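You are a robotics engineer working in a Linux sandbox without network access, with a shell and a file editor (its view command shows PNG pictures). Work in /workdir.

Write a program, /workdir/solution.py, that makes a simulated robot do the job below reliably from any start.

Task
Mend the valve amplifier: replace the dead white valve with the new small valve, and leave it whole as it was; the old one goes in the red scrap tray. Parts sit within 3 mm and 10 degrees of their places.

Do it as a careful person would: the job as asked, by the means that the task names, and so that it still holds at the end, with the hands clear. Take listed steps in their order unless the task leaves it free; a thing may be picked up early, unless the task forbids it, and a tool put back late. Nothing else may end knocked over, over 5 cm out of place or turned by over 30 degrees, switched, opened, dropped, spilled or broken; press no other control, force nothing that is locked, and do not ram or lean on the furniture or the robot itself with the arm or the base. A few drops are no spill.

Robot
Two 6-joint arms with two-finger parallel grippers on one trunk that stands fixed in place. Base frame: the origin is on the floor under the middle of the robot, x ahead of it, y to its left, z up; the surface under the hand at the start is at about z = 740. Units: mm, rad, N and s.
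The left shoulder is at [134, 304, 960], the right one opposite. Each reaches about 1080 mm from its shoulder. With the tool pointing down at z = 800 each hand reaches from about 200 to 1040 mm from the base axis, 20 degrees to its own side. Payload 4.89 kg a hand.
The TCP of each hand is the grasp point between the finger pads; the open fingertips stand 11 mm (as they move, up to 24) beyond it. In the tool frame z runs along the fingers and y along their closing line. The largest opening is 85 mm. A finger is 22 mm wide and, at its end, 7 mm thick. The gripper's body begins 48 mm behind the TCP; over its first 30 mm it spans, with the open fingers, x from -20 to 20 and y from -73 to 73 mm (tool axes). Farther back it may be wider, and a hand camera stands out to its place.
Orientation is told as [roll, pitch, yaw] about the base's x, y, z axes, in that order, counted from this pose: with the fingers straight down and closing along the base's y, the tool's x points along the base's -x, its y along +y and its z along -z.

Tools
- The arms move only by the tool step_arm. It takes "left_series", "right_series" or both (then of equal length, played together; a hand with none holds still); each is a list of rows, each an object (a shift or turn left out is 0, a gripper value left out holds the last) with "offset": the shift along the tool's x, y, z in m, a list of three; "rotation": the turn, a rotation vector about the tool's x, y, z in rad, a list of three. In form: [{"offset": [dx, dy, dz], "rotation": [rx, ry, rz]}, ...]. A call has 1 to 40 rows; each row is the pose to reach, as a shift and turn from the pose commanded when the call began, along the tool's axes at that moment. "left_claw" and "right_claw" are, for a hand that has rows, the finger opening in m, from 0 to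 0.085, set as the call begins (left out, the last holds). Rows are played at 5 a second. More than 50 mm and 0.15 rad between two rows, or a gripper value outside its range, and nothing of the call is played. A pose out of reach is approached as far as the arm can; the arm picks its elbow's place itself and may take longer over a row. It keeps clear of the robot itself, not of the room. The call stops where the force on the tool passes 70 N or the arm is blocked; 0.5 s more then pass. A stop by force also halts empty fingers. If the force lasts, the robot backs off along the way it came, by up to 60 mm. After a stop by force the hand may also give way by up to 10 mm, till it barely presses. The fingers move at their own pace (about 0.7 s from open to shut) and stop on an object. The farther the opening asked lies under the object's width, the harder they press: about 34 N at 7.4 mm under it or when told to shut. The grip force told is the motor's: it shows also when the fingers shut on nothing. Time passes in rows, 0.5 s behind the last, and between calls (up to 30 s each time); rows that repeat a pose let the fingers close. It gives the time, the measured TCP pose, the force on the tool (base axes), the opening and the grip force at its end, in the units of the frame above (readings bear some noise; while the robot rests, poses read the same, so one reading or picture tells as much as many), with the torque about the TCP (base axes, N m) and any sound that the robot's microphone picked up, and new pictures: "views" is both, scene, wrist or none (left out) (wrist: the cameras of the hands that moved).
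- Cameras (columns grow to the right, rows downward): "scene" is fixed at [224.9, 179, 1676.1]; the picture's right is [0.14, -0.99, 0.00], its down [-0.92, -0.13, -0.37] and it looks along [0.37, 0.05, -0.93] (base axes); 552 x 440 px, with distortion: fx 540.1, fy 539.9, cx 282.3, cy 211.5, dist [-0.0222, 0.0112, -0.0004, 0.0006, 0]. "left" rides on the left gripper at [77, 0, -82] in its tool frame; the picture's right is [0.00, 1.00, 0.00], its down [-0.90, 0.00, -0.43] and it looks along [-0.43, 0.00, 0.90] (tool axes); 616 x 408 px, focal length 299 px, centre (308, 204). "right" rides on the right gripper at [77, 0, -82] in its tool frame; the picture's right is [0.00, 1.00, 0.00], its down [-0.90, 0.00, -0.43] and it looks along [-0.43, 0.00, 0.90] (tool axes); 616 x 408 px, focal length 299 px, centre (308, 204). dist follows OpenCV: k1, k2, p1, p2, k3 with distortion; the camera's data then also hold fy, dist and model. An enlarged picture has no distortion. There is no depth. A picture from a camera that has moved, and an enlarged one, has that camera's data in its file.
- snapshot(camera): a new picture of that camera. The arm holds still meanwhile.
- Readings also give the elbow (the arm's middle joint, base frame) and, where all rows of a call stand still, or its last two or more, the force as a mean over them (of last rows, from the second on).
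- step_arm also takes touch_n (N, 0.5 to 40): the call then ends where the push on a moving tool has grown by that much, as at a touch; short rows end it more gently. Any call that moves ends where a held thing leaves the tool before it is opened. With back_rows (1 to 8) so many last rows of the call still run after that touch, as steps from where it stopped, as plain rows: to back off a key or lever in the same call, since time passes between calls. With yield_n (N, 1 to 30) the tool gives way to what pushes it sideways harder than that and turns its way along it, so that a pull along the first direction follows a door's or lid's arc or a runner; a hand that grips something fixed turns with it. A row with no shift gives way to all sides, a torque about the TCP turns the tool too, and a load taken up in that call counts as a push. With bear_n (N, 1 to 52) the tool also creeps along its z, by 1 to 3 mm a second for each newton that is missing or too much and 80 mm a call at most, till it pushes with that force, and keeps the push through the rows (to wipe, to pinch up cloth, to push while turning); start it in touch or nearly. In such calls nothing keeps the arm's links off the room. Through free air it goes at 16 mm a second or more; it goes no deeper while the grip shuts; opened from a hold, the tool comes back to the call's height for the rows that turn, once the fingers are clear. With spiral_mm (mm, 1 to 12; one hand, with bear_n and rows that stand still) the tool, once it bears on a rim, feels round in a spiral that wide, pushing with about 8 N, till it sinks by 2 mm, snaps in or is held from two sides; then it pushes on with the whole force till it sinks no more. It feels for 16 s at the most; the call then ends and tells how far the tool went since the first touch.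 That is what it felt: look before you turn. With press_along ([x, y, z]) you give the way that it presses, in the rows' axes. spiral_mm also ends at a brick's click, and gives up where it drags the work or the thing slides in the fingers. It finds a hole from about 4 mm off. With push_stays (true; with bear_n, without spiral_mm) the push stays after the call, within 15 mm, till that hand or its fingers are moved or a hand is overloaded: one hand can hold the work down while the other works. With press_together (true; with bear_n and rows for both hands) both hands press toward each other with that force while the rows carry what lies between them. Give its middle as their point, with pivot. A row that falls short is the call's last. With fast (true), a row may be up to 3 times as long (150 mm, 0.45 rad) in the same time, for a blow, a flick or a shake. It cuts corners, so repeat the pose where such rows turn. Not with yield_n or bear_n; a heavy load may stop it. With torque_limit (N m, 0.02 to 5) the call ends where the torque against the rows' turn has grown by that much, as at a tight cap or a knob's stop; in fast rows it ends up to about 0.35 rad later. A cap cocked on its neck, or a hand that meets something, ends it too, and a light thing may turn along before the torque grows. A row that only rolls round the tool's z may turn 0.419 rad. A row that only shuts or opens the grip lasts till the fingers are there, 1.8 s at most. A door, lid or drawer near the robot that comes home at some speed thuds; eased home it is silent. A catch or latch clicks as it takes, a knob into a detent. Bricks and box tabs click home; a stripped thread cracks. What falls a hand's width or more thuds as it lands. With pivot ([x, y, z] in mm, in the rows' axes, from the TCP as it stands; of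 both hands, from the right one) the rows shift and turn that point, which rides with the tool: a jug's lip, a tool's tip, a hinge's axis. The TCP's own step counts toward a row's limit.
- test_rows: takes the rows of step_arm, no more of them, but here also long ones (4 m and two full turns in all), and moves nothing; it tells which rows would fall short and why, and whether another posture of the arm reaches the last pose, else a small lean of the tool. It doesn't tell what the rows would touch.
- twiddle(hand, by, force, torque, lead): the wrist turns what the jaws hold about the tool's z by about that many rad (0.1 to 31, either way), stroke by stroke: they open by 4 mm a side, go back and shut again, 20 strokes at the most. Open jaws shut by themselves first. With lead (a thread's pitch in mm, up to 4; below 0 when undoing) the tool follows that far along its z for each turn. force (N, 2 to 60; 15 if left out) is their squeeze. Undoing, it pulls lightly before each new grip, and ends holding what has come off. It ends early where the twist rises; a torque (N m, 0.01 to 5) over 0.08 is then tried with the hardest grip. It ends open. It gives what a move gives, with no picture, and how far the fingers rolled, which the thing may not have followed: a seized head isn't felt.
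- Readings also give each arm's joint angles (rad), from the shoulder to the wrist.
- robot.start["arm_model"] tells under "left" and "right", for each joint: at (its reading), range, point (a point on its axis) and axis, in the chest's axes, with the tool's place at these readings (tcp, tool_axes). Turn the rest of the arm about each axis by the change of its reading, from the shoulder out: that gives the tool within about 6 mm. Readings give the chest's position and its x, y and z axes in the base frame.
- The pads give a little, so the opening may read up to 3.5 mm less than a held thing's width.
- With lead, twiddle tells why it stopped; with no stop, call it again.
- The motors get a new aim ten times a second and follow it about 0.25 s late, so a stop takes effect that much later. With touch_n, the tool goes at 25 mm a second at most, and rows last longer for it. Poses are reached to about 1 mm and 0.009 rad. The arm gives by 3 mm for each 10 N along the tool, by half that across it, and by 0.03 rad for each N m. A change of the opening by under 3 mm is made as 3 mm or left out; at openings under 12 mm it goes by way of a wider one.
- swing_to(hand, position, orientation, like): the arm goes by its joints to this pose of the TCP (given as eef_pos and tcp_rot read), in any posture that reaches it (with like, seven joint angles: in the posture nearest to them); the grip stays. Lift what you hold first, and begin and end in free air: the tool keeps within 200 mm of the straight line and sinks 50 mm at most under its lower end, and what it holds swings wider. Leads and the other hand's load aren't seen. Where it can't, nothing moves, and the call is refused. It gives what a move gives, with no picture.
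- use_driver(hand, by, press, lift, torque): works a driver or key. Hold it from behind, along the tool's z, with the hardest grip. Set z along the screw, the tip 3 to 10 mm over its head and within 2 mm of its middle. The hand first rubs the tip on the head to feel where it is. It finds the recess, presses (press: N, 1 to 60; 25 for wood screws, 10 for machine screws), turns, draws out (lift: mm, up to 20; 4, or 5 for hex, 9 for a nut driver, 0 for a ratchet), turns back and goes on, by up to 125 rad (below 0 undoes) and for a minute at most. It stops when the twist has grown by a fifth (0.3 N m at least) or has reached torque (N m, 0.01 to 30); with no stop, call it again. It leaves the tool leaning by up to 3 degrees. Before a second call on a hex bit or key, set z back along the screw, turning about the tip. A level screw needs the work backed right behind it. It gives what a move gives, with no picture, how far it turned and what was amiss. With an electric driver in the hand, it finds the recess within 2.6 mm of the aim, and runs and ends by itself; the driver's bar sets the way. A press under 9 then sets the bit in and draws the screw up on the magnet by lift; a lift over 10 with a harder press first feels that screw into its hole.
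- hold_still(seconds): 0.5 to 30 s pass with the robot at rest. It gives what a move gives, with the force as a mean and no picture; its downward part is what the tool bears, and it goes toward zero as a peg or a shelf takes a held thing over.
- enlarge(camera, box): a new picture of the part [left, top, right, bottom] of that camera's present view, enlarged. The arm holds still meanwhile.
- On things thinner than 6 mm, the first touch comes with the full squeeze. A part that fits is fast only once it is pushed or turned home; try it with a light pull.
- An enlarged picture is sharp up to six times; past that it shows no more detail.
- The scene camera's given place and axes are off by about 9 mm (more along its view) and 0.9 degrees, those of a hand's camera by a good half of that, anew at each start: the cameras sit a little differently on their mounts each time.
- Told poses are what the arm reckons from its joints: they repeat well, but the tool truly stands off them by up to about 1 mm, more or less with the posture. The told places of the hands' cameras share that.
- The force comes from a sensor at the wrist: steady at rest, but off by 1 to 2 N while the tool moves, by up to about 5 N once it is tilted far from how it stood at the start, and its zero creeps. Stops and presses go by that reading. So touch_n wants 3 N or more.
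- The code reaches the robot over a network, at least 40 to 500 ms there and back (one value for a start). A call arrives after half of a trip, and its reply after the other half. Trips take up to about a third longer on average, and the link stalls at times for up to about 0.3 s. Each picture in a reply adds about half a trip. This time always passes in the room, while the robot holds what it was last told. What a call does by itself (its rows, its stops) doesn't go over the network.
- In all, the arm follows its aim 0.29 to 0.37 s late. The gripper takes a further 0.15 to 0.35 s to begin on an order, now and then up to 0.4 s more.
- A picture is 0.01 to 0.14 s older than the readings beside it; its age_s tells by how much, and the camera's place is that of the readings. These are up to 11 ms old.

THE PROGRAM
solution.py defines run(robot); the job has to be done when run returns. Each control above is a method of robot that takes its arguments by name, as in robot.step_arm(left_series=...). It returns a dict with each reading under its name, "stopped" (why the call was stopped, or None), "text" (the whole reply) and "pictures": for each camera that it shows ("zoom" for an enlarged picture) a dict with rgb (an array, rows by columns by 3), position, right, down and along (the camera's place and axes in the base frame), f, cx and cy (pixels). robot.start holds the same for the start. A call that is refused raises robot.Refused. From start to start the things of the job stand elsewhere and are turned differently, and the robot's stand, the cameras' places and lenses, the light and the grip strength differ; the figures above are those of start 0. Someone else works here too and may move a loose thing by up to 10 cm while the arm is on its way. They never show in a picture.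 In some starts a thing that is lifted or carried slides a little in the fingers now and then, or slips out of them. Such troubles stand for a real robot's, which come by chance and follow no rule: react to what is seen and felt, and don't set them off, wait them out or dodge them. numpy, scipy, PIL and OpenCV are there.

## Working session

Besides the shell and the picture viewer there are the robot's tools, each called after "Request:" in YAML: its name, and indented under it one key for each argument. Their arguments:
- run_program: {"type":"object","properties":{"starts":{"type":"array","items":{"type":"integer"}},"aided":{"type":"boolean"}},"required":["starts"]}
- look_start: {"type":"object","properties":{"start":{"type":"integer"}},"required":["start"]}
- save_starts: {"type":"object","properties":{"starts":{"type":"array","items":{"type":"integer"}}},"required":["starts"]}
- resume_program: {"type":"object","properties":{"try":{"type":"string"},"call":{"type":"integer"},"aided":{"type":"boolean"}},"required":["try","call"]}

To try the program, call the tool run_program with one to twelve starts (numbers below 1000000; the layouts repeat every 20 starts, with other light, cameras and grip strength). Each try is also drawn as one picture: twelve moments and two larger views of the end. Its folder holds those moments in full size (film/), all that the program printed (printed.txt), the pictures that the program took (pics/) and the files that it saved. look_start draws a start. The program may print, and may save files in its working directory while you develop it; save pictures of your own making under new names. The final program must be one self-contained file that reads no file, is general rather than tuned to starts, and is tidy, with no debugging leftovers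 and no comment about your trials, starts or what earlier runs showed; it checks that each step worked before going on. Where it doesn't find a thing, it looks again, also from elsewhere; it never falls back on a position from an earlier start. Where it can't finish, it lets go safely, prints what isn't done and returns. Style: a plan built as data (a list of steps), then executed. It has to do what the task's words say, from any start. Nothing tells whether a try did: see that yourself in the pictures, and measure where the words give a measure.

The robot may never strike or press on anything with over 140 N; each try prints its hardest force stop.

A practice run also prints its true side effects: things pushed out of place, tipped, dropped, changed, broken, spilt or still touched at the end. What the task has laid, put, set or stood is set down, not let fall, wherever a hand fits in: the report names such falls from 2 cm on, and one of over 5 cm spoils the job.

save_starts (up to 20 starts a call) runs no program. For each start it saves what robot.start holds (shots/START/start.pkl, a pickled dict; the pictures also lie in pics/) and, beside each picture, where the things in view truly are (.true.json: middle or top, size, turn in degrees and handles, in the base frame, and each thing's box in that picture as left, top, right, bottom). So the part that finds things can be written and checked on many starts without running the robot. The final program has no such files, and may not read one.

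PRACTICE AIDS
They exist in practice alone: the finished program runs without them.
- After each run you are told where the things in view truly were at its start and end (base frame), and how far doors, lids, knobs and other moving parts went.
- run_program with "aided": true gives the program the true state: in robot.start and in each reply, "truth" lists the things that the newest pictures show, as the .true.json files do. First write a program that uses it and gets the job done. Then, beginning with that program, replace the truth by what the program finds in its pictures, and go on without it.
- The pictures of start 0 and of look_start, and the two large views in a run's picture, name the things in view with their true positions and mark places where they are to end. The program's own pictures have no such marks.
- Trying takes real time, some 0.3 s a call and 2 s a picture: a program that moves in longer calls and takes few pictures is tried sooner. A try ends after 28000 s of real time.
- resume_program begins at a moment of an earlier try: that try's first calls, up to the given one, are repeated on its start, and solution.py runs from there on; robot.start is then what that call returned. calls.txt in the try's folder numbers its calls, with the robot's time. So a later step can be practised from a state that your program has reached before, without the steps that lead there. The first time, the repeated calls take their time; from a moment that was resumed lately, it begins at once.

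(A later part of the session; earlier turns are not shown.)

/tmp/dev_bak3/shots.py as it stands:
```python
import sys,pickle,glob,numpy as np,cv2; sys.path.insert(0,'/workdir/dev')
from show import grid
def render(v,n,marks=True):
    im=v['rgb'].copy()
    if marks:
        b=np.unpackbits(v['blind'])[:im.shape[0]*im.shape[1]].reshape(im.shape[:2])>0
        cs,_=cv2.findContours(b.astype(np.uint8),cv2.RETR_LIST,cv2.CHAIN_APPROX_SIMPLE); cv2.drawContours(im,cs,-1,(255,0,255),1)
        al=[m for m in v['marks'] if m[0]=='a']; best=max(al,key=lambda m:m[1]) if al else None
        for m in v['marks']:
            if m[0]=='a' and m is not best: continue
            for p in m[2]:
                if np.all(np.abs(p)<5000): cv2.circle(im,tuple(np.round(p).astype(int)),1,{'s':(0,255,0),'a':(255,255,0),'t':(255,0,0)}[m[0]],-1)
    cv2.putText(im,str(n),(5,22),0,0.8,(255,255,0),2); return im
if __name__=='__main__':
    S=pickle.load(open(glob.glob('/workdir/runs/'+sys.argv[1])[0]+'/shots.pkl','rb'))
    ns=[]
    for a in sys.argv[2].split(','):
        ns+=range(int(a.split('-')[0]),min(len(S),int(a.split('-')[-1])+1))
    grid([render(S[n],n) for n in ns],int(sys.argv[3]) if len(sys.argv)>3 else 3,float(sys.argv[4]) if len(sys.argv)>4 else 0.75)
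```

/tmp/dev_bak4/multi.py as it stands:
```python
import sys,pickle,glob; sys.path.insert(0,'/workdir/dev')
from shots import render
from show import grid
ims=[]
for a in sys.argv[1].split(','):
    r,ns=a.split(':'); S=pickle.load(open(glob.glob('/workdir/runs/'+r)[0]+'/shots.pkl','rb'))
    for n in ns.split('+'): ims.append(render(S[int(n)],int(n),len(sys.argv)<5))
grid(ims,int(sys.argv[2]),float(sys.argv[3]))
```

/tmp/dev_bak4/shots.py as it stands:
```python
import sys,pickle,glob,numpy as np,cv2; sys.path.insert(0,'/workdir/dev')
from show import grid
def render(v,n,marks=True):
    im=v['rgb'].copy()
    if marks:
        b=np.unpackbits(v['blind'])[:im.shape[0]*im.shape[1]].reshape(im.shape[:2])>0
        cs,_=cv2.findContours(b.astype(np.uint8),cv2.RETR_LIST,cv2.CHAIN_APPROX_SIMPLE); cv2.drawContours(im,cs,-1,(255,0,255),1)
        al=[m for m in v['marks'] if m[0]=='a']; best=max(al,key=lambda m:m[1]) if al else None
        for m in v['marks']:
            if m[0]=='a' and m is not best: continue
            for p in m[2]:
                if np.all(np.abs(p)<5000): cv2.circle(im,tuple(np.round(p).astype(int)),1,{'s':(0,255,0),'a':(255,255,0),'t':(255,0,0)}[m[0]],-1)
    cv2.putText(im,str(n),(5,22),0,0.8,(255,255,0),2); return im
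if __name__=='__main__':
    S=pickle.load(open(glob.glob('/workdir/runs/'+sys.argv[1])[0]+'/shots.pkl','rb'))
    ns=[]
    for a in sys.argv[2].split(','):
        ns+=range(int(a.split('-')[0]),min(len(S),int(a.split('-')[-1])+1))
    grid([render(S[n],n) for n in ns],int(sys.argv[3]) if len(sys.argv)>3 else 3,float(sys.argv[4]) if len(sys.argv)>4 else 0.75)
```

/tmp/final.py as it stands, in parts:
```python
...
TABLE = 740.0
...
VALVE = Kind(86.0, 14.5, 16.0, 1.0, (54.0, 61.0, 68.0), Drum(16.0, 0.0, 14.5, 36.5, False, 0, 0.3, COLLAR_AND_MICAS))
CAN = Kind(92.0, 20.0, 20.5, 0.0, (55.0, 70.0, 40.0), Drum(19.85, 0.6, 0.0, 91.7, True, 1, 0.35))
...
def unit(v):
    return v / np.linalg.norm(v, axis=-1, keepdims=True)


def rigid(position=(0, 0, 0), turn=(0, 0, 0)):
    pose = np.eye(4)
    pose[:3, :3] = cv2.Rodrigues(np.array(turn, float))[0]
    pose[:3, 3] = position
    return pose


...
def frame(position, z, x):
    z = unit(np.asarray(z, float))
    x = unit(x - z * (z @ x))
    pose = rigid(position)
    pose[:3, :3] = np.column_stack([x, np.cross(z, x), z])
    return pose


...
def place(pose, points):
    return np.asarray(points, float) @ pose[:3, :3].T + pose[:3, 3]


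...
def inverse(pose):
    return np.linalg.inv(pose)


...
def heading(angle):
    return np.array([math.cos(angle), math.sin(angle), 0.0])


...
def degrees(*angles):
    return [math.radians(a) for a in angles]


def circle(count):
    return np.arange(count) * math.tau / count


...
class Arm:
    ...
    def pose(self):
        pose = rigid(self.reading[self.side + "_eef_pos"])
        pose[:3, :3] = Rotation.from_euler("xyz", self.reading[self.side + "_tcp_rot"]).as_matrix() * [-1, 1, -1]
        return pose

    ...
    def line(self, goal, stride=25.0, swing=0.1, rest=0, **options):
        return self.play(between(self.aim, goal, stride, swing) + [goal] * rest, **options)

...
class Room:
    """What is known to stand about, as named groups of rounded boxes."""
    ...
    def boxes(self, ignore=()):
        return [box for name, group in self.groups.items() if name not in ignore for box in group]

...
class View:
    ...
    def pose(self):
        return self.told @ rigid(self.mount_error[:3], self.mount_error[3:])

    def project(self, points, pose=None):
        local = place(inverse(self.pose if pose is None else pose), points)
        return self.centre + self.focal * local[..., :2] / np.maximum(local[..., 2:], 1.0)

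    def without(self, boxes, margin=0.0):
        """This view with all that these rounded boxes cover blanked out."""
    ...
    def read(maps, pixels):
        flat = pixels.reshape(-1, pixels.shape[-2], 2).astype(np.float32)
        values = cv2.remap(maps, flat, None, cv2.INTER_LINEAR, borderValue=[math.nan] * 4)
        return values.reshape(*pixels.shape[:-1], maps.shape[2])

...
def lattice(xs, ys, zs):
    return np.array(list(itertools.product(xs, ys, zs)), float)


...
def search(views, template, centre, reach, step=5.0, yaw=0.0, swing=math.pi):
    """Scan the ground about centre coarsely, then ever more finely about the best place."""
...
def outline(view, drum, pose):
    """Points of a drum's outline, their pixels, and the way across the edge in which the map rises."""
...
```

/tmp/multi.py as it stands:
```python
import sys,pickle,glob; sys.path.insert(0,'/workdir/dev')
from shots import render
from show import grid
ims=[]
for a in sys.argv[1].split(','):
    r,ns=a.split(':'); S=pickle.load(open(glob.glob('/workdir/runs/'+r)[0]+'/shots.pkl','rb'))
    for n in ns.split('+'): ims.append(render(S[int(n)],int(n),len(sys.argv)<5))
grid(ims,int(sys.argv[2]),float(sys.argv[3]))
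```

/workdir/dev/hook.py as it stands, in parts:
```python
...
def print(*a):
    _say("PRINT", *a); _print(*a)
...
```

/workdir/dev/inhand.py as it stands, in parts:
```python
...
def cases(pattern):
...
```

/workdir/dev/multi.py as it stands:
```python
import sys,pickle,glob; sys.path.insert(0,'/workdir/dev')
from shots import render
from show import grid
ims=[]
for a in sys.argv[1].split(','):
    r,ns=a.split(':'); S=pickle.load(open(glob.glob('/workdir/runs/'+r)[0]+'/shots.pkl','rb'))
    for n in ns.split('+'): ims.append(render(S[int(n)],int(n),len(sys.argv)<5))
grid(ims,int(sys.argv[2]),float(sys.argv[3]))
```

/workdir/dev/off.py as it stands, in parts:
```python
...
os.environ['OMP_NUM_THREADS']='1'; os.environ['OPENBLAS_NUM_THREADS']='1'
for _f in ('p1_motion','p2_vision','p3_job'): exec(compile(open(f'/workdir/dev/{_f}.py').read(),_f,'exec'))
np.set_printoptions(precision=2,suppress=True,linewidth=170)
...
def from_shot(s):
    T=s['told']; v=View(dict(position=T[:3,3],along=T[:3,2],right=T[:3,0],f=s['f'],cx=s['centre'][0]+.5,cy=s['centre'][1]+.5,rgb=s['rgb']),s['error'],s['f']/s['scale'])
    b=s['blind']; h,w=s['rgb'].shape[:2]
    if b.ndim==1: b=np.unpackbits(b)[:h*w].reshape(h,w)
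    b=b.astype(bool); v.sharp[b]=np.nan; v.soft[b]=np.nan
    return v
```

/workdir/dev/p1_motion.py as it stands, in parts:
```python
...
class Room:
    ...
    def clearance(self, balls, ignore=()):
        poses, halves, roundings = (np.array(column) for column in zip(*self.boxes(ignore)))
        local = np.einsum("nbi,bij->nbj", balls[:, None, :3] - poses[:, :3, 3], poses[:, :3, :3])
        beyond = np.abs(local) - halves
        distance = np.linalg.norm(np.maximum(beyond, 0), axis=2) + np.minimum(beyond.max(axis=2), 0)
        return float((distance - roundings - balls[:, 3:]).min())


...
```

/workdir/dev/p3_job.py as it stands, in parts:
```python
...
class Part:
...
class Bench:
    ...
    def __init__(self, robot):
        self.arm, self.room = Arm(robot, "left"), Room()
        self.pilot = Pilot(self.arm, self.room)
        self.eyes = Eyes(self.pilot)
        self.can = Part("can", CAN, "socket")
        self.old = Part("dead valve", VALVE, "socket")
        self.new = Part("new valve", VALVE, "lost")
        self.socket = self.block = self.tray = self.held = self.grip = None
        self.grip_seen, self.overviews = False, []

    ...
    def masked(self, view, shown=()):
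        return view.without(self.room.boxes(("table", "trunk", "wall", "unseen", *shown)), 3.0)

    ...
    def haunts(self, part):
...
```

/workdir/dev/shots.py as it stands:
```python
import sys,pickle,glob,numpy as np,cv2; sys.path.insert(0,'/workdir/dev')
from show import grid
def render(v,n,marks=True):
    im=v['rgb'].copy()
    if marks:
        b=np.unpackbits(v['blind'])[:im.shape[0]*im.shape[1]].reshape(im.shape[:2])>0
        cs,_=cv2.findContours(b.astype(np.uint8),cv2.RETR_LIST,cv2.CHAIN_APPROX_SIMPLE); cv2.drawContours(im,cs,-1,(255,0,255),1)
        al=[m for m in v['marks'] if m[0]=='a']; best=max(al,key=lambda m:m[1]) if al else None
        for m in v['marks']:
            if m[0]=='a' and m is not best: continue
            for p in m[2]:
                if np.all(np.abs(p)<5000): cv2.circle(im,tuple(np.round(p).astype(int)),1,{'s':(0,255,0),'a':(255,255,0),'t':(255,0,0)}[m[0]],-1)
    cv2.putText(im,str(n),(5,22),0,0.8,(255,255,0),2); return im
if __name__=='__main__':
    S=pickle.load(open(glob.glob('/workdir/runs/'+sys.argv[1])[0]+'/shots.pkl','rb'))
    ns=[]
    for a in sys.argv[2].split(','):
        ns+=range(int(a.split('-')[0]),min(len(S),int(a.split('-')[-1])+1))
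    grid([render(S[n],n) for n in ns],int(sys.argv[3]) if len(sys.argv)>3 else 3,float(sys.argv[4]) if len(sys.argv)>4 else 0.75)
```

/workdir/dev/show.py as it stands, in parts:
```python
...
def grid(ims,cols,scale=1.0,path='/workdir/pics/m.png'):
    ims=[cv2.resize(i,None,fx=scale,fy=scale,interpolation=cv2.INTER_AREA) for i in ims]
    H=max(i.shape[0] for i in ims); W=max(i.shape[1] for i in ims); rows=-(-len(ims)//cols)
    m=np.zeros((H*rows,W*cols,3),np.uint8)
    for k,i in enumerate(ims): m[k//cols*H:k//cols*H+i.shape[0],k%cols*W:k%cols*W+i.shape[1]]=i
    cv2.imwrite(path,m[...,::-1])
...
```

```bash
cd /workdir; python dev/multi.py 026_start212:28+29,026_start215:46+47 2 1.0
```

```text
(no output)
```

View /workdir/pics/m.png

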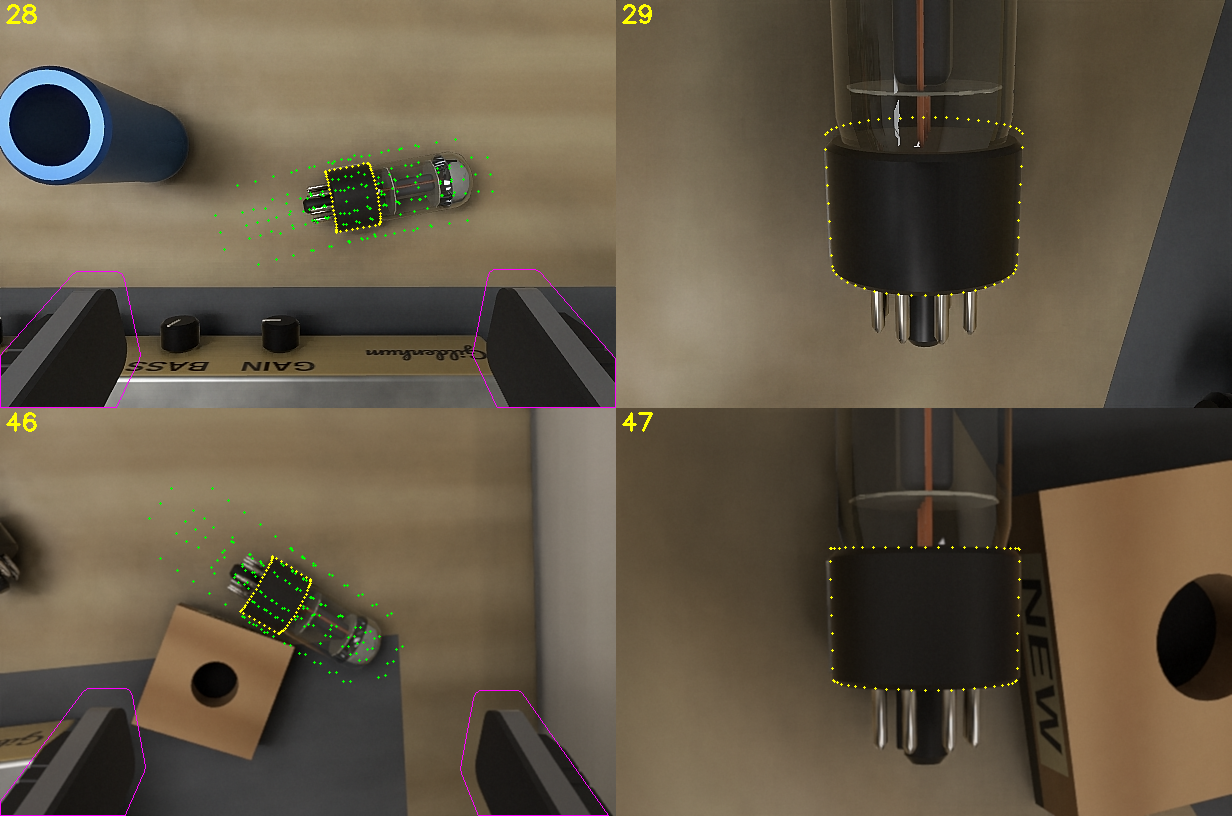

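```bash
cd /workdir; cat > /tmp/t6.py <<'E'
exec(open('/workdir/dev/off.py').read())
sys.path.insert(0,'/workdir/dev'); from show import grid
P=[p for p in pickle.load(open('/tmp/patches.pkl','rb')) if 65<p[3]<115]; ims=[]
for nm in ('dead','new'):
    S=np.array([p[5] for p in P if nm in p[2]]); S=S-np.nanmedian(S[:,40:80,76:104].reshape(len(S),-1),axis=1)[:,None,None]
    gy,gz=np.gradient(S,axis=(1,2)); G=lambda A:np.array([cv2.GaussianBlur(np.nan_to_num(a).astype(np.float32),(0,0),2) for a in A])
    for name,A,lo,hi in (('shade',S,-.3,1.6),('|dz|',G(abs(gz)*2),0,.25),('|dy|',G(abs(gy)*2),0,.25)):
        for q in (10,50):
            m=np.nanpercentile(A,q,axis=0); im=cv2.applyColorMap((np.clip((m-lo)/(hi-lo),0,1)*255).astype(np.uint8),cv2.COLORMAP_TURBO)[...,::-1].copy()
            im=cv2.resize(im,None,fx=2,fy=2)
            for z in range(-20,111,10): cv2.line(im,((z+20)*4,0),((z+20)*4,8),(255,255,255),1); cv2.putText(im,str(z),((z+20)*4-8,20),0,.35,(255,255,255),1)
            cv2.putText(im,f'{nm} {name} p{q} n={len(S)}',(5,235),0,.5,(255,255,255),1); ims.append(im)
grid([ims[i] for i in (0,2,4,1,3,5,6,8,10,7,9,11)],3,1.0)
E
python /tmp/t6.py
```

```text
(no output)
```

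View /workdir/pics/m.png

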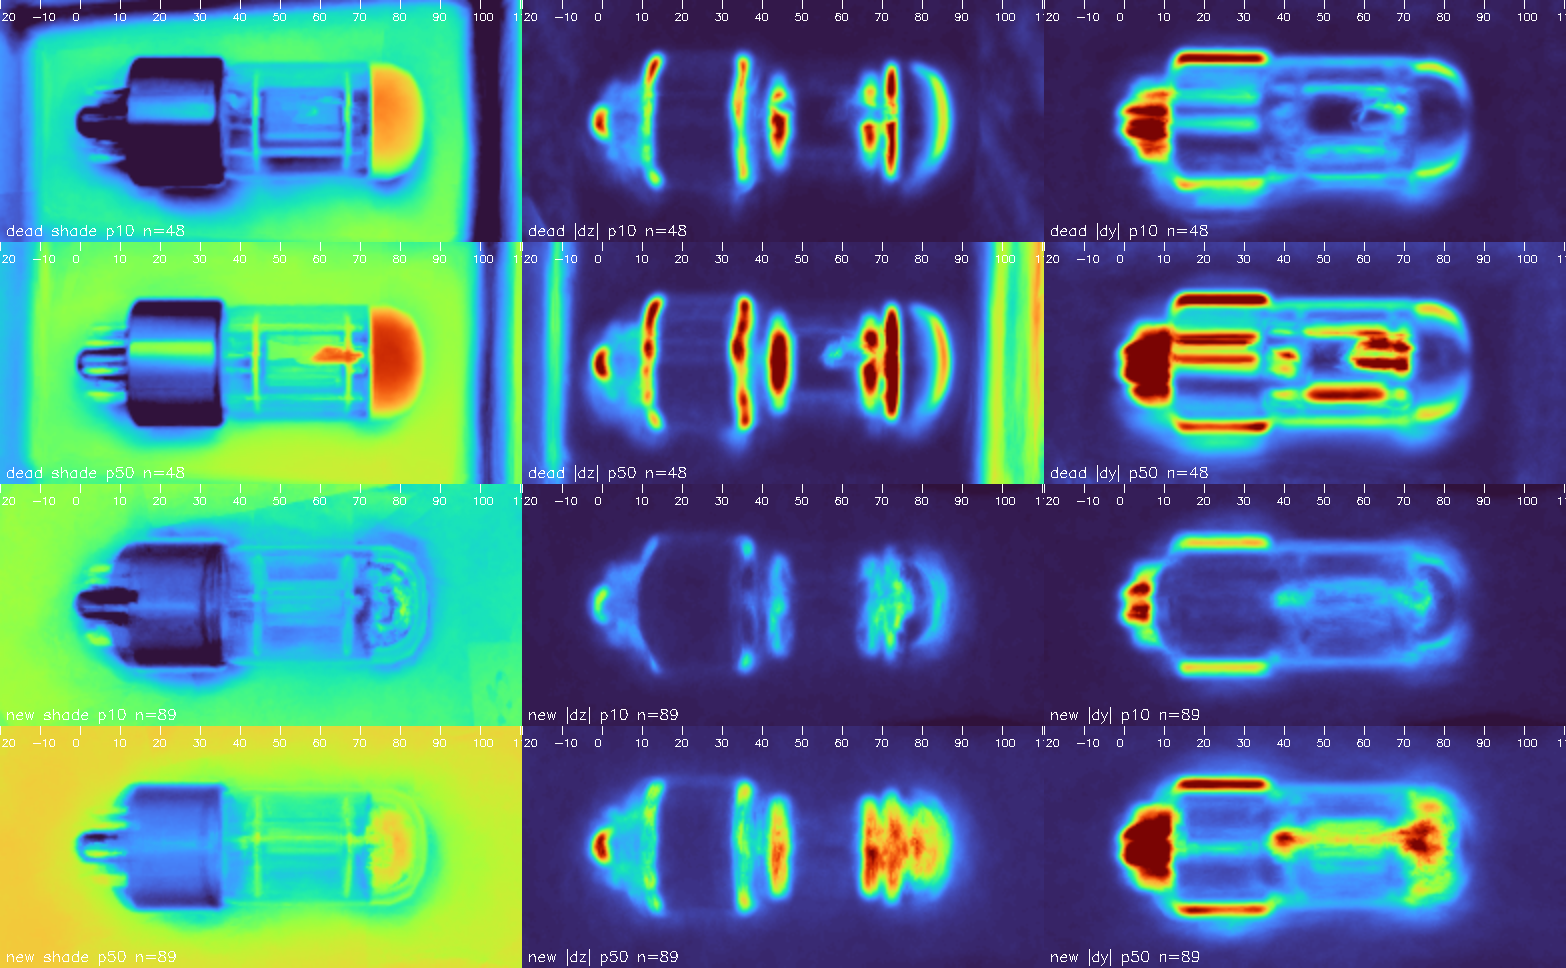

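```bash
cd /workdir; cat > /tmp/free.py <<'E'
def relief(view, blur):
    """Shade, warmth, and the way that the edges run (as a doubled angle), blurred by so many mm."""
    def smooth(image):
        return cv2.GaussianBlur(image, (0, 0), blur * view.scale)
    plain = view.maps(0.9)
    down, right = np.array(np.gradient(plain[..., 0])) * np.float32(view.scale)
    energy = smooth(right ** 2 + down ** 2) + FLOOR ** 2
    maps = np.dstack([plain[..., :2], smooth(right ** 2 - down ** 2) / energy, smooth(2 * right * down) / energy])
    return maps + 0 * view.sharp[..., :1]
FLOOR=0.03

class Faces:
    """Many poses of a round part in one view, each with its x axis turned to the camera."""
    def __init__(self, view, maps, feet, axes, gap):
        self.view, self.maps, self.feet, self.gap = view, maps, feet[:, None], gap
        self.eye = view.pose[:3, 3] - feet
        across = unit(np.cross(axes, self.eye))
        self.frames = np.stack([np.cross(across, axes), across, axes], axis=1)
        self.height = np.sum(self.eye * axes, axis=1)
        run = unit(view.project(feet + 70 * axes) - view.project(feet + 10 * axes))
        self.run = np.column_stack([run[:, 1] ** 2 - run[:, 0] ** 2, -2 * run[:, 0] * run[:, 1]])[:, None]

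    def read(self, points):
        return self.view.read(self.maps, self.view.project(self.feet + points @ self.frames))

    def lengthwise(self, points):
        return np.sum(self.read(points)[..., 2:] * self.run, axis=2)

    def rims(self, drum):
        """How much the drum's map rises across its two sides and its two ends."""
        def rise(points):
            inner, outer = (self.read(points(gap))[..., drum.channel] for gap in (-self.gap, self.gap))
            return np.clip((outer - inner) / drum.step, -0.5, 1)
        def end(z, way):
            near = np.ones((len(self.feet), 1, 3))
            near[:, 0, 0] = -way * np.sign(self.height - z)
            return rise(lambda gap: arc(drum.radius + gap, z + way * gap, 1.1) * near)
        zs = np.linspace(drum.low + 3, drum.high - 3, 4)
        return [rise(lambda gap: lattice([0], [side * (drum.radius + gap)], zs)) for side in (-1, 1)] + [end(drum.low, -1), end(drum.high, 1)]

def arc(radius, z, half, count=4):
    return np.array([heading(a) * radius + Z * z for a in np.linspace(-half, half, count)])

def valve_signs(f):
    base = f.read(arc(16, 25, 1.1))[..., 0]
    dome = f.read(arc(9, 78, 1.0))[..., 0]
    return [*f.rims(VALVE.drum), np.clip((dome - base) / 0.6, -0.5, 1),
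            f.lengthwise(arc(8, 6, 1.2)),
            f.lengthwise(lattice([0], [-14.5], (50, 57, 64))), f.lengthwise(lattice([0], [14.5], (50, 57, 64))),
            f.lengthwise(arc(8, 55, 1.2)),
            -f.lengthwise(arc(12.1, 44.3, 0.5)), -f.lengthwise(arc(12.1, 66.6, 0.5)), -f.lengthwise(arc(13, 72.5, 0.5)),
            -f.lengthwise(arc(16, 36.5, 0.4))]

def can_signs(f):
    return [*f.rims(CAN.drum), np.clip(-f.read(lattice([20], [0], (8, 33, 58, 84)))[..., 1] / 0.5, -0.5, 1)]

def table(views, maps, signs, feet, axes, gap):
    T = []
    for view, m in zip(views, maps):
        T.append([np.nan_to_num(s, nan=0.2).mean(axis=1) for s in signs(Faces(view, m, feet, axes, gap))])
    return np.array(T)   # view, sign, pose

def rate(T):
    c = T.mean(axis=0)
    return 0.75 * c.mean(axis=0) + 0.25 * np.sort(c, axis=0)[:2].mean(axis=0)

def hunt(views, kind, centre, reach=45, N=30000, seed=0):
    signs = valve_signs if kind is VALVE else can_signs
    rng = np.random.default_rng(seed); half = kind.length / 2
    axes = unit(rng.normal(size=(N, 3)) * [1, 1, 0.6])
    mids = centre + rng.uniform(-1, 1, (N, 3)) * [reach, reach, 30]
    for blur, keep, step, brood in STAGES:
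        low = TABLE + kind.girth * np.sqrt(1 - axes[:, 2] ** 2) * 0.8 + (half - 6) * np.abs(axes[:, 2])
        mids[:, 2] = low + np.abs(mids[:, 2] - low)
        maps = [relief(v, blur) for v in views]
        s = rate(table(views, maps, signs, mids - half * axes, axes, 1.2 * blur))
        best = np.argsort(-s)[:keep]; top = (s[best[0]], mids[best[0]].copy(), axes[best[0]].copy())
        mids, axes = np.repeat(mids[best], brood, 0), np.repeat(axes[best], brood, 0)
        noise = rng.normal(size=(2, len(mids), 3)) * step; noise[:, ::brood] = 0
        mids, axes = mids + noise[0], unit(axes + noise[1] / 35)
    T = table(views, maps, signs, (top[1] - half * top[2])[None], top[2][None], 1.2 * blur)[..., 0]
    return top, T
STAGES = [(4, 600, 5, 20), (3, 300, 3.5, 25), (2.5, 150, 2.5, 25), (2, 60, 1.5, 30), (1.4, 30, 1.0, 40), (1.0, 10, 0.5, 50), (1.0, 1, 0, 1)]
E
cat > /tmp/t7.py <<'E'
exec(open('/workdir/dev/off.py').read()); exec(open('/tmp/free.py').read())
import time
if not os.path.exists('/tmp/cases.pkl'):
    out=[]
    for d in sorted(glob.glob('/workdir/runs/*/cases.pkl')):
        S=pickle.load(open(d[:-9]+'shots.pkl','rb'))
        for i,c in enumerate(pickle.load(open(d,'rb'))):
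            if len(c['shots'])==4 and c['truth'][0][2]>745: c['S']=[{k:v for k,v in S[n].items() if k!='marks'} for n in c['shots']]; c['id']=d.split('/')[-2][-3:]+'.%d'%i; out.append(c)
    pickle.dump(out,open('/tmp/cases.pkl','wb'))
C=pickle.load(open('/tmp/cases.pkl','rb'))
def err(c,mid,ax):
    p,yaw,tilt=c['truth']; t=math.radians(tilt); e=180
    for w in (0,math.pi):
        a=heading(math.radians(yaw+90)+w)*math.sin(t)+Z*math.cos(t); d=a@ax
        e=min(e,math.degrees(math.acos(min(1,abs(d) if c['part']=='can' else d))))
    return np.linalg.norm(mid-p),e
if __name__=='__main__':
  for c in C:
    views=[from_shot(s) for s in c['S'][1:]]; kind=CAN if c['part']=='can' else VALVE; t0=time.time()
    (s,mid,ax),T=hunt(views,kind,c['aim']+[0,0,10])
    print(c['id'],c['part'][:4],c['truth'][0][2],c['truth'][2],'s %.2f err %.1f mm %.0f deg'%(s,*err(c,mid,ax)),np.round(T.mean(0)*10).astype(int),'t %.1f'%(time.time()-t0),flush=True)
E
rm -f /tmp/cases.pkl; python /tmp/t7.py
```

```text
212.0 dead 778.0 93 s 0.68 err 1.2 mm 2 deg [10  7  6  7  9  8  8  9  5  6  8  9  5] t 3.1
212.1 dead 756.0 92 s 0.71 err 0.9 mm 5 deg [10 10  9  6 10  4  7  8  7  8  6  8  8] t 2.9
212.2 can 825.0 77 s 0.98 err 1.1 mm 20 deg [10 10 10 10 10] t 1.7
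212.3 can 824.0 79 s 0.89 err 1.1 mm 25 deg [10  9 10  7 10] t 1.7
213.0 dead 756.0 92 s 0.63 err 1.4 mm 4 deg [ 8  6  4  5 10  8  8  8  8  6  4  8  7] t 2.1
213.1 dead 756.0 92 s 0.66 err 3.8 mm 6 deg [ 6  6  7  6 10  8  9  8  6  7  4  9  9] t 2.2
213.2 dead 773.0 117 s 0.60 err 2.9 mm 76 deg [5 8 8 8 9 6 6 6 3 5 6 9 6] t 2.5
213.3 dead 769.0 109 s 0.60 err 2.0 mm 65 deg [ 7  6  6  8 10  8  7  7  6  3  5  7  5] t 2.3
213.4 new  756.0 92 s 0.61 err 1.6 mm 4 deg [7 9 7 6 9 5 6 9 6 8 6 3 7] t 2.0
213.5 can 782.0 90 s 0.89 err 1.8 mm 1 deg [ 8 10  8 10  9] t 1.5
214.0 dead 756.0 92 s 0.59 err 3.5 mm 8 deg [ 8  3  7  6 10  6  8  8  7  5  5  8  7] t 2.5
214.1 dead 756.0 92 s 0.62 err 2.2 mm 27 deg [10 10  6  8  6  8  8  8  7  7  4  7  4] t 2.3
214.2 dead 756.0 92 s 0.51 err 3.1 mm 1 deg [ 9  4  8  6 10  8  4  4  7  3  6  7  2] t 2.1
214.4 can 760.0 90 s 0.96 err 2.6 mm 1 deg [ 9  9 10 10 10] t 1.3
215.0 dead 811.0 92 s 0.64 err 1.3 mm 5 deg [ 9  6  7  5 10  7  7  9  8  5  6  8  5] t 2.3
215.1 dead 756.0 92 s 0.60 err 1.5 mm 3 deg [10 10  9  4  9  5  8  9  6  5  6  8  2] t 2.4
215.2 dead 776.0 124 s 0.58 err 2.3 mm 11 deg [ 5 10  7  5  7  6  5  6  4  6  7  8  4] t 2.9
215.3 dead 768.0 62 s 0.49 err 38.6 mm 33 deg [ 9  6  8  7 10  8  7  3  4  1  6  7  3] t 2.7
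215.4 can 761.0 90 s 0.99 err 0.8 mm 1 deg [10 10 10 10 10] t 1.4
216.0 dead 756.0 92 s 0.64 err 1.7 mm 5 deg [ 6  6  5  5 10  7  9  7  6  7  7  9  5] t 1.9
216.1 dead 760.0 92 s 0.74 err 2.3 mm 1 deg [10  8  6  7 10  8  8  9  8  9  6  8  7] t 2.5
216.2 dead 756.0 92 s 0.70 err 2.5 mm 26 deg [ 8  9  6  5 10  6  7  8  5  8  8  8  8] t 2.7
216.3 dead 778.0 92 s 0.68 err 2.4 mm 4 deg [10  8 10  5 10  5  6  7  4  8  8  9  8] t 2.6
216.4 new  811.0 92 s 0.67 err 3.6 mm 1 deg [ 5 10  7  7 10  6  9  9  7  8  5  5  7] t 2.5
216.5 new  760.0 92 s 0.64 err 2.4 mm 3 deg [ 7  9  6  5 10  8  8  8  6  5  7  5  5] t 2.0
216.6 new  756.0 92 s 0.42 err 7.3 mm 11 deg [ 6 10  4  3  8  5  6  8  4  4  5  4  0] t 2.2
217.0 dead 756.0 92 s 0.56 err 2.1 mm 8 deg [9 4 4 5 9 7 9 9 8 7 2 8 4] t 2.7
217.1 new  756.0 92 s 0.48 err 1.9 mm 3 deg [10  7  6  5  9  5  8  7  7  4  2  2  2] t 2.5
217.2 new  756.0 92 s 0.55 err 2.9 mm 4 deg [ 5 10  9  5  9  4  4  8  7  6  3  3  8] t 2.3
217.3 new  768.0 63 s 0.34 err 21.7 mm 59 deg [ 3  4  3  5  8  5  5  4 -1  3  7  7  3] t 2.9
217.4 new  811.0 92 s 0.60 err 1.0 mm 5 deg [ 9 10  8  5  8  8  8  9  7  4  5  3  5] t 2.8
217.5 new  756.0 92 s 0.48 err 1.8 mm 2 deg [10  9  7  2  9  7  2  5  2  8  4  2  7] t 2.7
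```

```bash
cd /workdir; cat > /tmp/t8.py <<'E'
__name__='x'; exec(open('/tmp/t7.py').read())
sys.path.insert(0,'/workdir/dev'); from show import grid
ims=[]
for c in C:
    if c['id'] not in sys.argv[1].split(','): continue
    views=[from_shot(s) for s in c['S'][1:]]; kind=CAN if c['part']=='can' else VALVE
    (s,mid,ax),T=hunt(views,kind,c['aim']+[0,0,10]); pose=frame(mid-ax*kind.length/2,ax,X+.3*Y+.1*Z)
    for v in views:
        im=v.rgb.astype(np.uint8).copy()
        for p in np.vstack([outline(v,kind.drum,pose)[1],v.project(place(pose,[Z*0,Z*kind.length]))]): cv2.circle(im,tuple(np.round(p).astype(int)),2,(255,255,0),-1)
        q=v.project(np.array(c['truth'][0])); cv2.circle(im,tuple(np.round(q).astype(int)),3,(0,255,0),-1)
        x,y=np.clip(np.round(q).astype(int)-150,0,[im.shape[1]-300,im.shape[0]-300]); im=im[y:y+300,x:x+300].copy()
        cv2.putText(im,c['id'],(5,22),0,0.7,(255,255,0),2); ims.append(im)
grid(ims,6,0.85)
E
python /tmp/t8.py 213.2,213.3,214.1,215.3,216.2,216.6,217.3,212.2
```

```text
(no output)
```

View /workdir/pics/m.png

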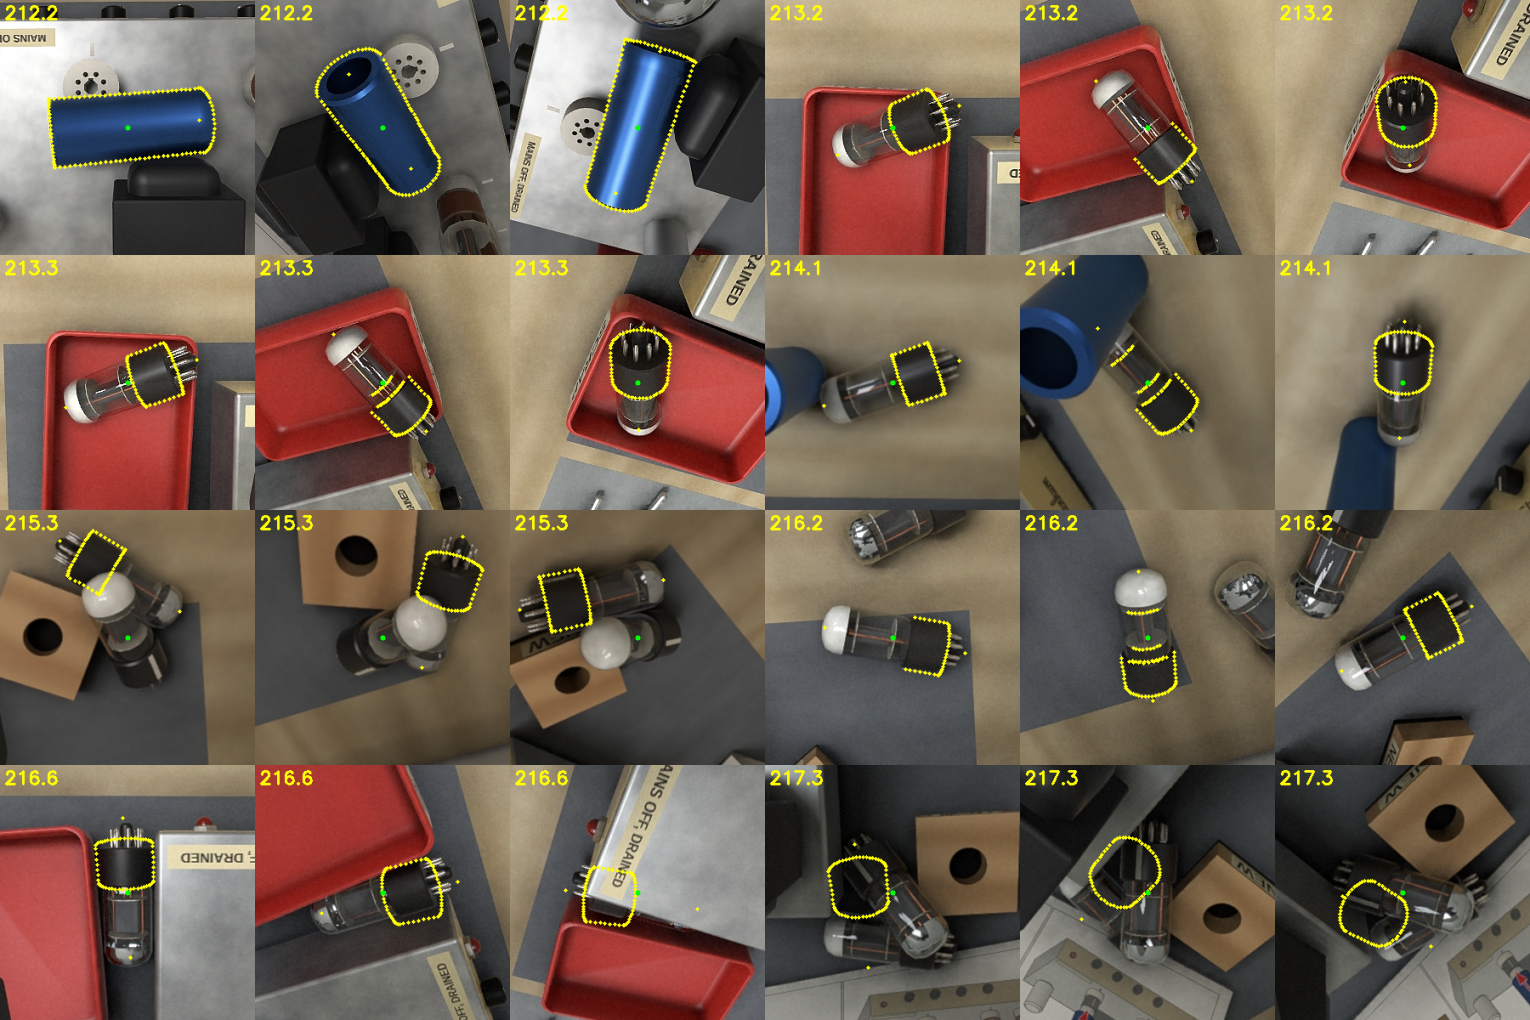

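```bash
cd /workdir; cat > /tmp/t9.py <<'E'
__name__='x'; exec(open('/tmp/t7.py').read())
R=[]
for c in C:
    views=[from_shot(s) for s in c['S'][1:]]
    if c['part']!='can':
        (s,mid,ax),T=hunt(views,VALVE,c['aim']+[0,0,10]); out=[]
        for v in views:
            f=Faces(v,relief(v,1.0),(mid-43*ax)[None],ax[None],1.2)
            dome=f.read(np.vstack([arc(11,76,1.0,7),arc(8,80,1.0,5)]))[0,:,0]; base=np.nanmedian(f.read(arc(16,25,1.1,9))[0,:,0]); plate=np.nanmedian(f.read(np.vstack([arc(9,z,1.1,7) for z in (50,55,60)]))[0,:,0])
            out.append((np.nanpercentile(dome,20)-base,np.nanpercentile(dome,20)-plate,np.nanstd(dome)))
        print(c['id'],c['part'][:4],'%.2f'%s,np.array(out).T.ravel(),flush=True)
    rng=np.random.default_rng(1)
    for k in range(2):
        if c['part']=='can': cen=c['aim']+[0,0,10]+heading(k*3.1+1)*40
        else: cen=np.array(c['truth'][0])+heading(rng.uniform(0,6.3))*100+[0,0,10]
        (s,mid,ax),T=hunt(views,VALVE,cen); R.append((s,c['id'],np.linalg.norm(mid-c['truth'][0]),mid,T))
for s,i,d,mid,T in sorted(R,key=lambda r:-r[0])[:22]: print('neg',i,'%.2f'%s,'%.0f'%d,mid.round(),np.round(T.mean(0)*10).astype(int),T.mean(1))
E
python /tmp/t9.py 2>&1 | grep -v Warn
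```

```text
212.0 dead 0.68 [1.4  1.26 1.16 0.85 0.84 0.61 0.06 0.11 0.1 ]
212.1 dead 0.71 [1.42 1.38 1.3  1.13 1.05 0.91 0.08 0.05 0.19]
213.0 dead 0.63 [1.3  1.38 1.   0.99 0.98 0.69 0.07 0.06 0.18]
213.1 dead 0.66 [1.4  1.3  0.89 0.94 0.81 0.57 0.08 0.07 0.29]
213.2 dead 0.60 [1.2  1.08 0.31 0.81 0.73 0.02 0.09 0.12 0.35]
213.3 dead 0.60 [1.32 1.1  1.15 0.88 0.67 0.83 0.09 0.19 0.1 ]
213.4 new  0.61 [ 0.44  0.39  0.52 -0.05 -0.06 -0.06  0.4   0.4   0.44]
214.0 dead 0.59 [1.29 1.42 1.07 0.96 1.04 0.66 0.13 0.06 0.17]
214.1 dead 0.62 [ 0.67  0.26  0.58  0.21 -0.01  0.42  0.18  0.14  0.19]
214.2 dead 0.51 [1.22 1.26 1.2  1.01 0.96 0.96 0.18 0.11 0.11]
215.0 dead 0.64 [1.28 1.36 1.06 0.62 0.92 0.69 0.11 0.06 0.17]
215.1 dead 0.60 [1.44 1.48 1.05 0.96 1.06 0.66 0.07 0.05 0.2 ]
215.2 dead 0.58 [ 1.07  0.75  0.22  0.69  0.56 -0.16  0.19  0.23  0.26]
215.3 dead 0.49 [ 0.87  0.78  0.87  0.48 -0.66  0.61  0.08  0.12  0.12]
216.0 dead 0.64 [1.35 1.19 1.28 0.86 0.79 0.58 0.06 0.05 0.09]
216.1 dead 0.74 [1.43 1.37 0.89 1.04 0.99 0.5  0.1  0.12 0.3 ]
216.2 dead 0.70 [1.36 1.38 1.13 1.08 1.   0.9  0.07 0.03 0.26]
216.3 dead 0.68 [1.36 1.3  1.15 0.98 0.93 0.87 0.06 0.06 0.18]
216.4 new  0.67 [ 0.69  0.81  0.62 -0.05  0.3  -0.07  0.4   0.37  0.27]
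216.5 new  0.64 [0.94 0.5  0.81 0.25 0.1  0.33 0.25 0.43 0.24]
216.6 new  0.42 [ 1.01  0.56  0.13  0.01  0.02 -0.1   0.32  0.38  0.02]
217.0 dead 0.56 [0.87 1.11 0.23 0.67 0.78 0.14 0.28 0.15 0.39]
217.1 new  0.48 [0.79 1.05 0.37 0.35 0.48 0.06 0.39 0.26 0.28]
217.2 new  0.55 [ 0.57  0.58  0.12  0.31  0.08 -0.08  0.33  0.35  0.46]
217.3 new  0.34 [0.29 1.1  0.74 0.05 0.68 0.45 0.19 0.06 0.11]
217.4 new  0.60 [ 0.02  0.52  0.12 -0.62 -0.05 -0.33  0.45  0.43  0.44]
217.5 new  0.48 [ 0.3   0.33  0.91 -0.27 -0.11 -0.34  0.38  0.37  0.09]
neg 216.2 0.62 73 [495. 472. 757.] [5 7 7 5 8 4 8 8 7 8 7 6 6] [0.62 0.74 0.65]
neg 212.2 0.44 33 [681. 200. 828.] [ 9 10  3  3  6  5  6  8  2  3  3  4  4] [0.57 0.36 0.61]
neg 212.3 0.40 37 [685. 196. 825.] [7 9 2 4 9 7 4 5 2 2 5 3 4] [0.31 0.49 0.64]
neg 213.5 0.33 43 [594. 409. 788.] [8 7 5 4 8 5 1 2 2 2 2 5 2] [0.48 0.45 0.26]
neg 217.0 0.31 126 [966. 298. 802.] [4 4 4 3 2 4 3 3 2 3 4 4 3] [0.25 0.36 0.41]
neg 217.3 0.31 110 [933. 322. 801.] [1 2 1 6 5 2 5 4 1 4 7 5 6] [0.43 0.36 0.35]
neg 212.2 0.30 32 [623. 172. 818.] [5 3 2 3 8 3 6 5 2 2 5 1 3] [0.28 0.37 0.41]
neg 216.0 0.30 148 [686. 308. 809.] [5 5 3 4 2 3 3 3 1 3 4 4 5] [0.2  0.5  0.32]
neg 217.2 0.30 102 [ 880. -184.  777.] [8 1 5 5 5 2 2 2 2 4 3 3 2] [0.35 0.4  0.27]
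neg 217.1 0.29 112 [674.  68. 772.] [ 7  7  2  8  6  5  9  7  4  0  0 -1  2] [0.47 0.36 0.4 ]
neg 212.1 0.29 135 [668. 507. 804.] [3 2 2 4 4 2 3 2 2 4 5 4 4] [0.2  0.2  0.56]
neg 212.3 0.29 37 [623. 177. 817.] [5 3 2 3 7 4 4 6 2 1 3 4 2] [0.3  0.32 0.42]
neg 216.3 0.29 142 [526. 418. 793.] [5 2 4 3 3 2 4 2 3 4 3 4 4] [0.2  0.61 0.16]
neg 212.1 0.29 76 [840. 501. 789.] [4 2 3 2 5 0 2 3 6 5 5 9 3] [0.31 0.4  0.39]
neg 213.0 0.29 163 [ 772. -151.  786.] [7 2 3 4 2 3 4 2 2 2 3 3 3] [0.2  0.46 0.29]
neg 216.4 0.29 137 [802.  51. 855.] [2 2 2 3 3 2 2 2 2 4 6 7 5] [0.2  0.35 0.41]
neg 217.4 0.28 70 [798. 206. 805.] [3 4 2 8 1 6 2 3 0 5 1 2 7] [0.32 0.36 0.34]
neg 214.1 0.28 112 [674. 170. 765.] [6 2 4 5 7 3 2 4 0 4 2 2 3] [0.28 0.25 0.47]
neg 214.4 0.28 69 [626.  27. 812.] [6 2 4 5 2 1 5 5 1 2 3 3 2] [0.41 0.25 0.31]
neg 215.4 0.27 36 [330.  12. 781.] [3 6 1 4 6 5 6 4 0 2 4 3 1] [0.25 0.24 0.55]
neg 215.1 0.27 152 [506. 287. 816.] [2 4 4 2 3 2 2 2 3 4 3 4 4] [0.2  0.41 0.28]
neg 217.3 0.26 94 [770. 322. 803.] [2 4 4 8 4 1 1 8 1 4 3 1 3] [0.33 0.28 0.38]
```

```bash
cd /workdir; grep -h "pre-grasp" runs/026*/log.txt | awk '{printf "%s ",$NF}'; echo; cat > /tmp/t10.py <<'E'
__name__='x'; exec(open('/tmp/t7.py').read())
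class B(Bench):
    def __init__(s,c):
        s.room=Room(); s.room.groups={k:v for k,v in c['groups'].items()}; s.socket,s.block,s.tray=c['socket'],c['block'],c['tray']
        s.can=Part("can",CAN,"socket"); s.old=Part("dead valve",VALVE,"socket"); s.new=Part("new valve",VALVE,"lost")
def depths(room,pts,ignore):
    poses, halves, roundings = (np.array(column) for column in zip(*room.boxes(ignore)))
    local = np.einsum("nbi,bij->nbj", pts[:, None, :3] - poses[:, :3, 3], poses[:, :3, :3]); beyond = np.abs(local) - halves
    return (np.linalg.norm(np.maximum(beyond, 0), axis=2) + np.minimum(beyond.max(axis=2), 0)-roundings).min(axis=1)
def wide(view,kind,around,b,ign):
    signs = valve_signs if kind is VALVE else can_signs; rng=np.random.default_rng(0); half=kind.length/2; out=[]
    maps=[relief(view,3.0)]; M=[];A=[];S=[]
    for k in range(4):
        N=30000; mids=around+rng.uniform(-1,1,(N,3))*[200,200,0]; mids[:,2]=TABLE+kind.girth+4
        loc=place(inverse(b.socket),mids); on=(np.abs(loc[:,0]+38)<85)&(np.abs(loc[:,1]+55)<170); mids[on,2]+=55
        axes=unit(rng.normal(size=(N,3))*[1,1,.15]); s=rate(table([view],maps,signs,mids-half*axes,axes,3.6)); i=np.argsort(-s)[:400]; M+=[mids[i]];A+=[axes[i]]
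    mids,axes=np.vstack(M),np.vstack(A)
    for blur,step,keep,brood in ((2.2,3,500,15),(1.5,1.5,10000,20)):
        mids,axes=np.repeat(mids,brood,0),np.repeat(axes,brood,0); n=rng.normal(size=(2,len(mids),3))*step; mids=mids+n[0]*[1,1,0]; axes=unit(axes+n[1]/35)
        s=rate(table([view],[relief(view,blur)],signs,mids-half*axes,axes,1.2*blur))-0.02*np.maximum(kind.girth-6-depths(b.room,mids,ign),0); i=np.argsort(-s)[:keep]; mids,axes,s=mids[i],axes[i],s[i]
    for m,q in zip(mids,s):
        if all(np.linalg.norm(m-o[1])>45 for o in out): out.append((q,m))
        if len(out)==4: break
    return out
for c in C:
    b=B(c); part={'can':b.can,'dead valve':b.old,'new valve':b.new}[c['part']]; view=from_shot(c['S'][0]); around=c['aim']; finds=[]
    for haunt in b.haunts(part):
        seen=b.masked(view,haunt.shown)
        for _ in range(2):
            f=search([seen],haunt.template,*(haunt[3:] if haunt.reach else (around,220))); finds.append((haunt.template.least-f.score,place(f.pose,haunt.template.centre)))
            seen=seen.without([(f.pose@rigid(haunt.template.centre),np.zeros(3),30)])
    finds.sort(key=lambda f:f[0]); t0=time.time(); W=wide(view,part.kind,around,b,('block','tray','unseen','trunk','can','wall','leaflet'))
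    d=lambda p:np.linalg.norm((p-c['truth'][0])[:2])
    print(c['id'],c['part'][:4],'old',' '.join('%.2f/%3.0f'%(-f[0],d(f[1])) for f in finds[:3]),'| new',' '.join('%.2f/%3.0f'%(f[0],d(f[1])) for f in W[:3]),'t%.0f'%(time.time()-t0),flush=True)
E
python /tmp/t10.py 2>&1 | grep -v Warn
```

```text
0.61 0.61 0.16 0.18 0.63 0.70 0.22 0.22 0.74 0.85 0.86 0.41 0.74 0.76 0.90 0.78 0.65 0.35 0.78 0.86 0.78 0.77 0.26 0.46 0.74 0.83 0.82 0.92 0.83 0.88 0.52 0.57 
212.0 dead old 0.14/  4 0.05/ 55 -0.07/166 | new 0.50/  1 0.37/ 96 0.34/192 t2
212.1 dead old 0.07/  6 -0.01/142 -0.07/169 | new 0.65/  0 0.34/200 0.34/118 t2
212.2 can old 0.25/  3 0.19/  7 0.05/ 22 | new 1.00/  2 t1
212.3 can old 0.25/  5 0.25/  2 0.06/ 19 | new 1.00/  2 t1
213.0 dead old 0.20/  3 0.11/ 62 0.08/ 36 | new 0.38/  4 0.34/ 64 0.31/131 t2
213.1 dead old 0.21/  2 0.07/ 48 -0.04/ 54 | new 0.47/  2 0.30/ 65 0.27/118 t2
213.2 dead old 0.17/  6 0.02/156 -0.03/146 | new 0.58/  5 0.40/ 57 0.28/106 t2
213.3 dead old 0.19/  3 0.08/ 47 0.03/150 | new 0.49/  4 0.42/ 53 0.30/169 t1
213.4 new  old 0.14/192 0.09/222 -0.55/644 | new 0.46/  3 0.37/252 0.34/223 t2
213.5 can old 0.23/  5 0.08/ 26 0.05/ 24 | new 0.92/  1 0.37/ 45 t1
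214.0 dead old 0.04/ 22 -0.01/ 92 -0.03/ 40 | new 0.34/  7 0.30/110 0.27/108 t2
214.1 dead old 0.01/181 -0.01/366 -0.03/337 | new 0.47/  3 0.41/ 59 0.33/203 t2
214.2 dead old 0.10/ 34 -0.03/ 44 -0.04/135 | new 0.39/  1 0.29/195 0.28/152 t2
214.4 can old 0.23/  3 0.20/  1 0.04/ 10 | new 0.96/  2 t1
215.0 dead old -0.10/ 14 -0.14/189 -0.16/230 | new 0.36/185 0.36/214 0.33/  8 t2
215.1 dead old 0.05/ 12 0.05/429 0.01/149 | new 0.46/  4 0.31/151 0.29/ 50 t2
215.2 dead old 0.08/  6 -0.07/157 -0.09/ 97 | new 0.43/  3 0.31/113 0.30/ 86 t2
215.3 dead old 0.08/ 27 0.08/ 32 0.08/ 26 | new 0.34/102 0.33/ 26 0.32/116 t2
215.4 can old 0.36/  0 0.36/  1 0.03/ 13 | new 0.96/  1 t1
216.0 dead old 0.18/  3 0.10/ 58 0.01/ 63 | new 0.51/  5 0.35/197 0.35/ 72 t1
216.1 dead old 0.17/  3 -0.02/131 -0.02/ 70 | new 0.49/  1 0.32/ 86 0.30/193 t2
216.2 dead old 0.16/  4 0.11/ 78 -0.03/118 | new 0.68/  2 0.58/ 74 0.33/128 t2
216.3 dead old 0.05/  7 0.05/ 89 0.04/185 | new 0.54/  6 0.51/178 0.41/168 t1
216.4 new  old 0.19/  2 -0.04/ 30 -0.19/331 | new 0.45/227 0.35/ 42 0.35/ 41 t2
216.5 new  old -0.03/132 -0.07/115 -0.22/ 82 | new 0.31/180 0.28/200 0.28/ 26 t2
216.6 new  old 0.16/ 10 -0.04/ 35 -0.04/187 | new 0.49/270 0.44/  3 0.33/105 t2
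217.0 dead old 0.02/ 96 0.01/ 70 -0.01/  5 | new 0.46/235 0.39/151 0.38/162 t2
217.1 new  old 0.18/  1 0.02/193 -0.24/204 | new 0.46/ 44 0.33/226 0.32/  4 t2
217.2 new  old -0.01/ 55 -0.02/ 28 -0.38/250 | new 0.38/  1 0.29/195 0.28/154 t2
217.3 new  old -0.15/ 48 -0.21/ 85 -0.21/ 34 | new 0.50/192 0.46/213 0.33/ 24 t2
217.4 new  old 0.19/  6 -0.09/153 -0.15/225 | new 0.33/190 0.32/159 0.32/194 t2
217.5 new  old 0.11/ 85 0.01/ 16 -0.01/196 | new 0.46/  0 0.31/230 0.30/174 t2
```

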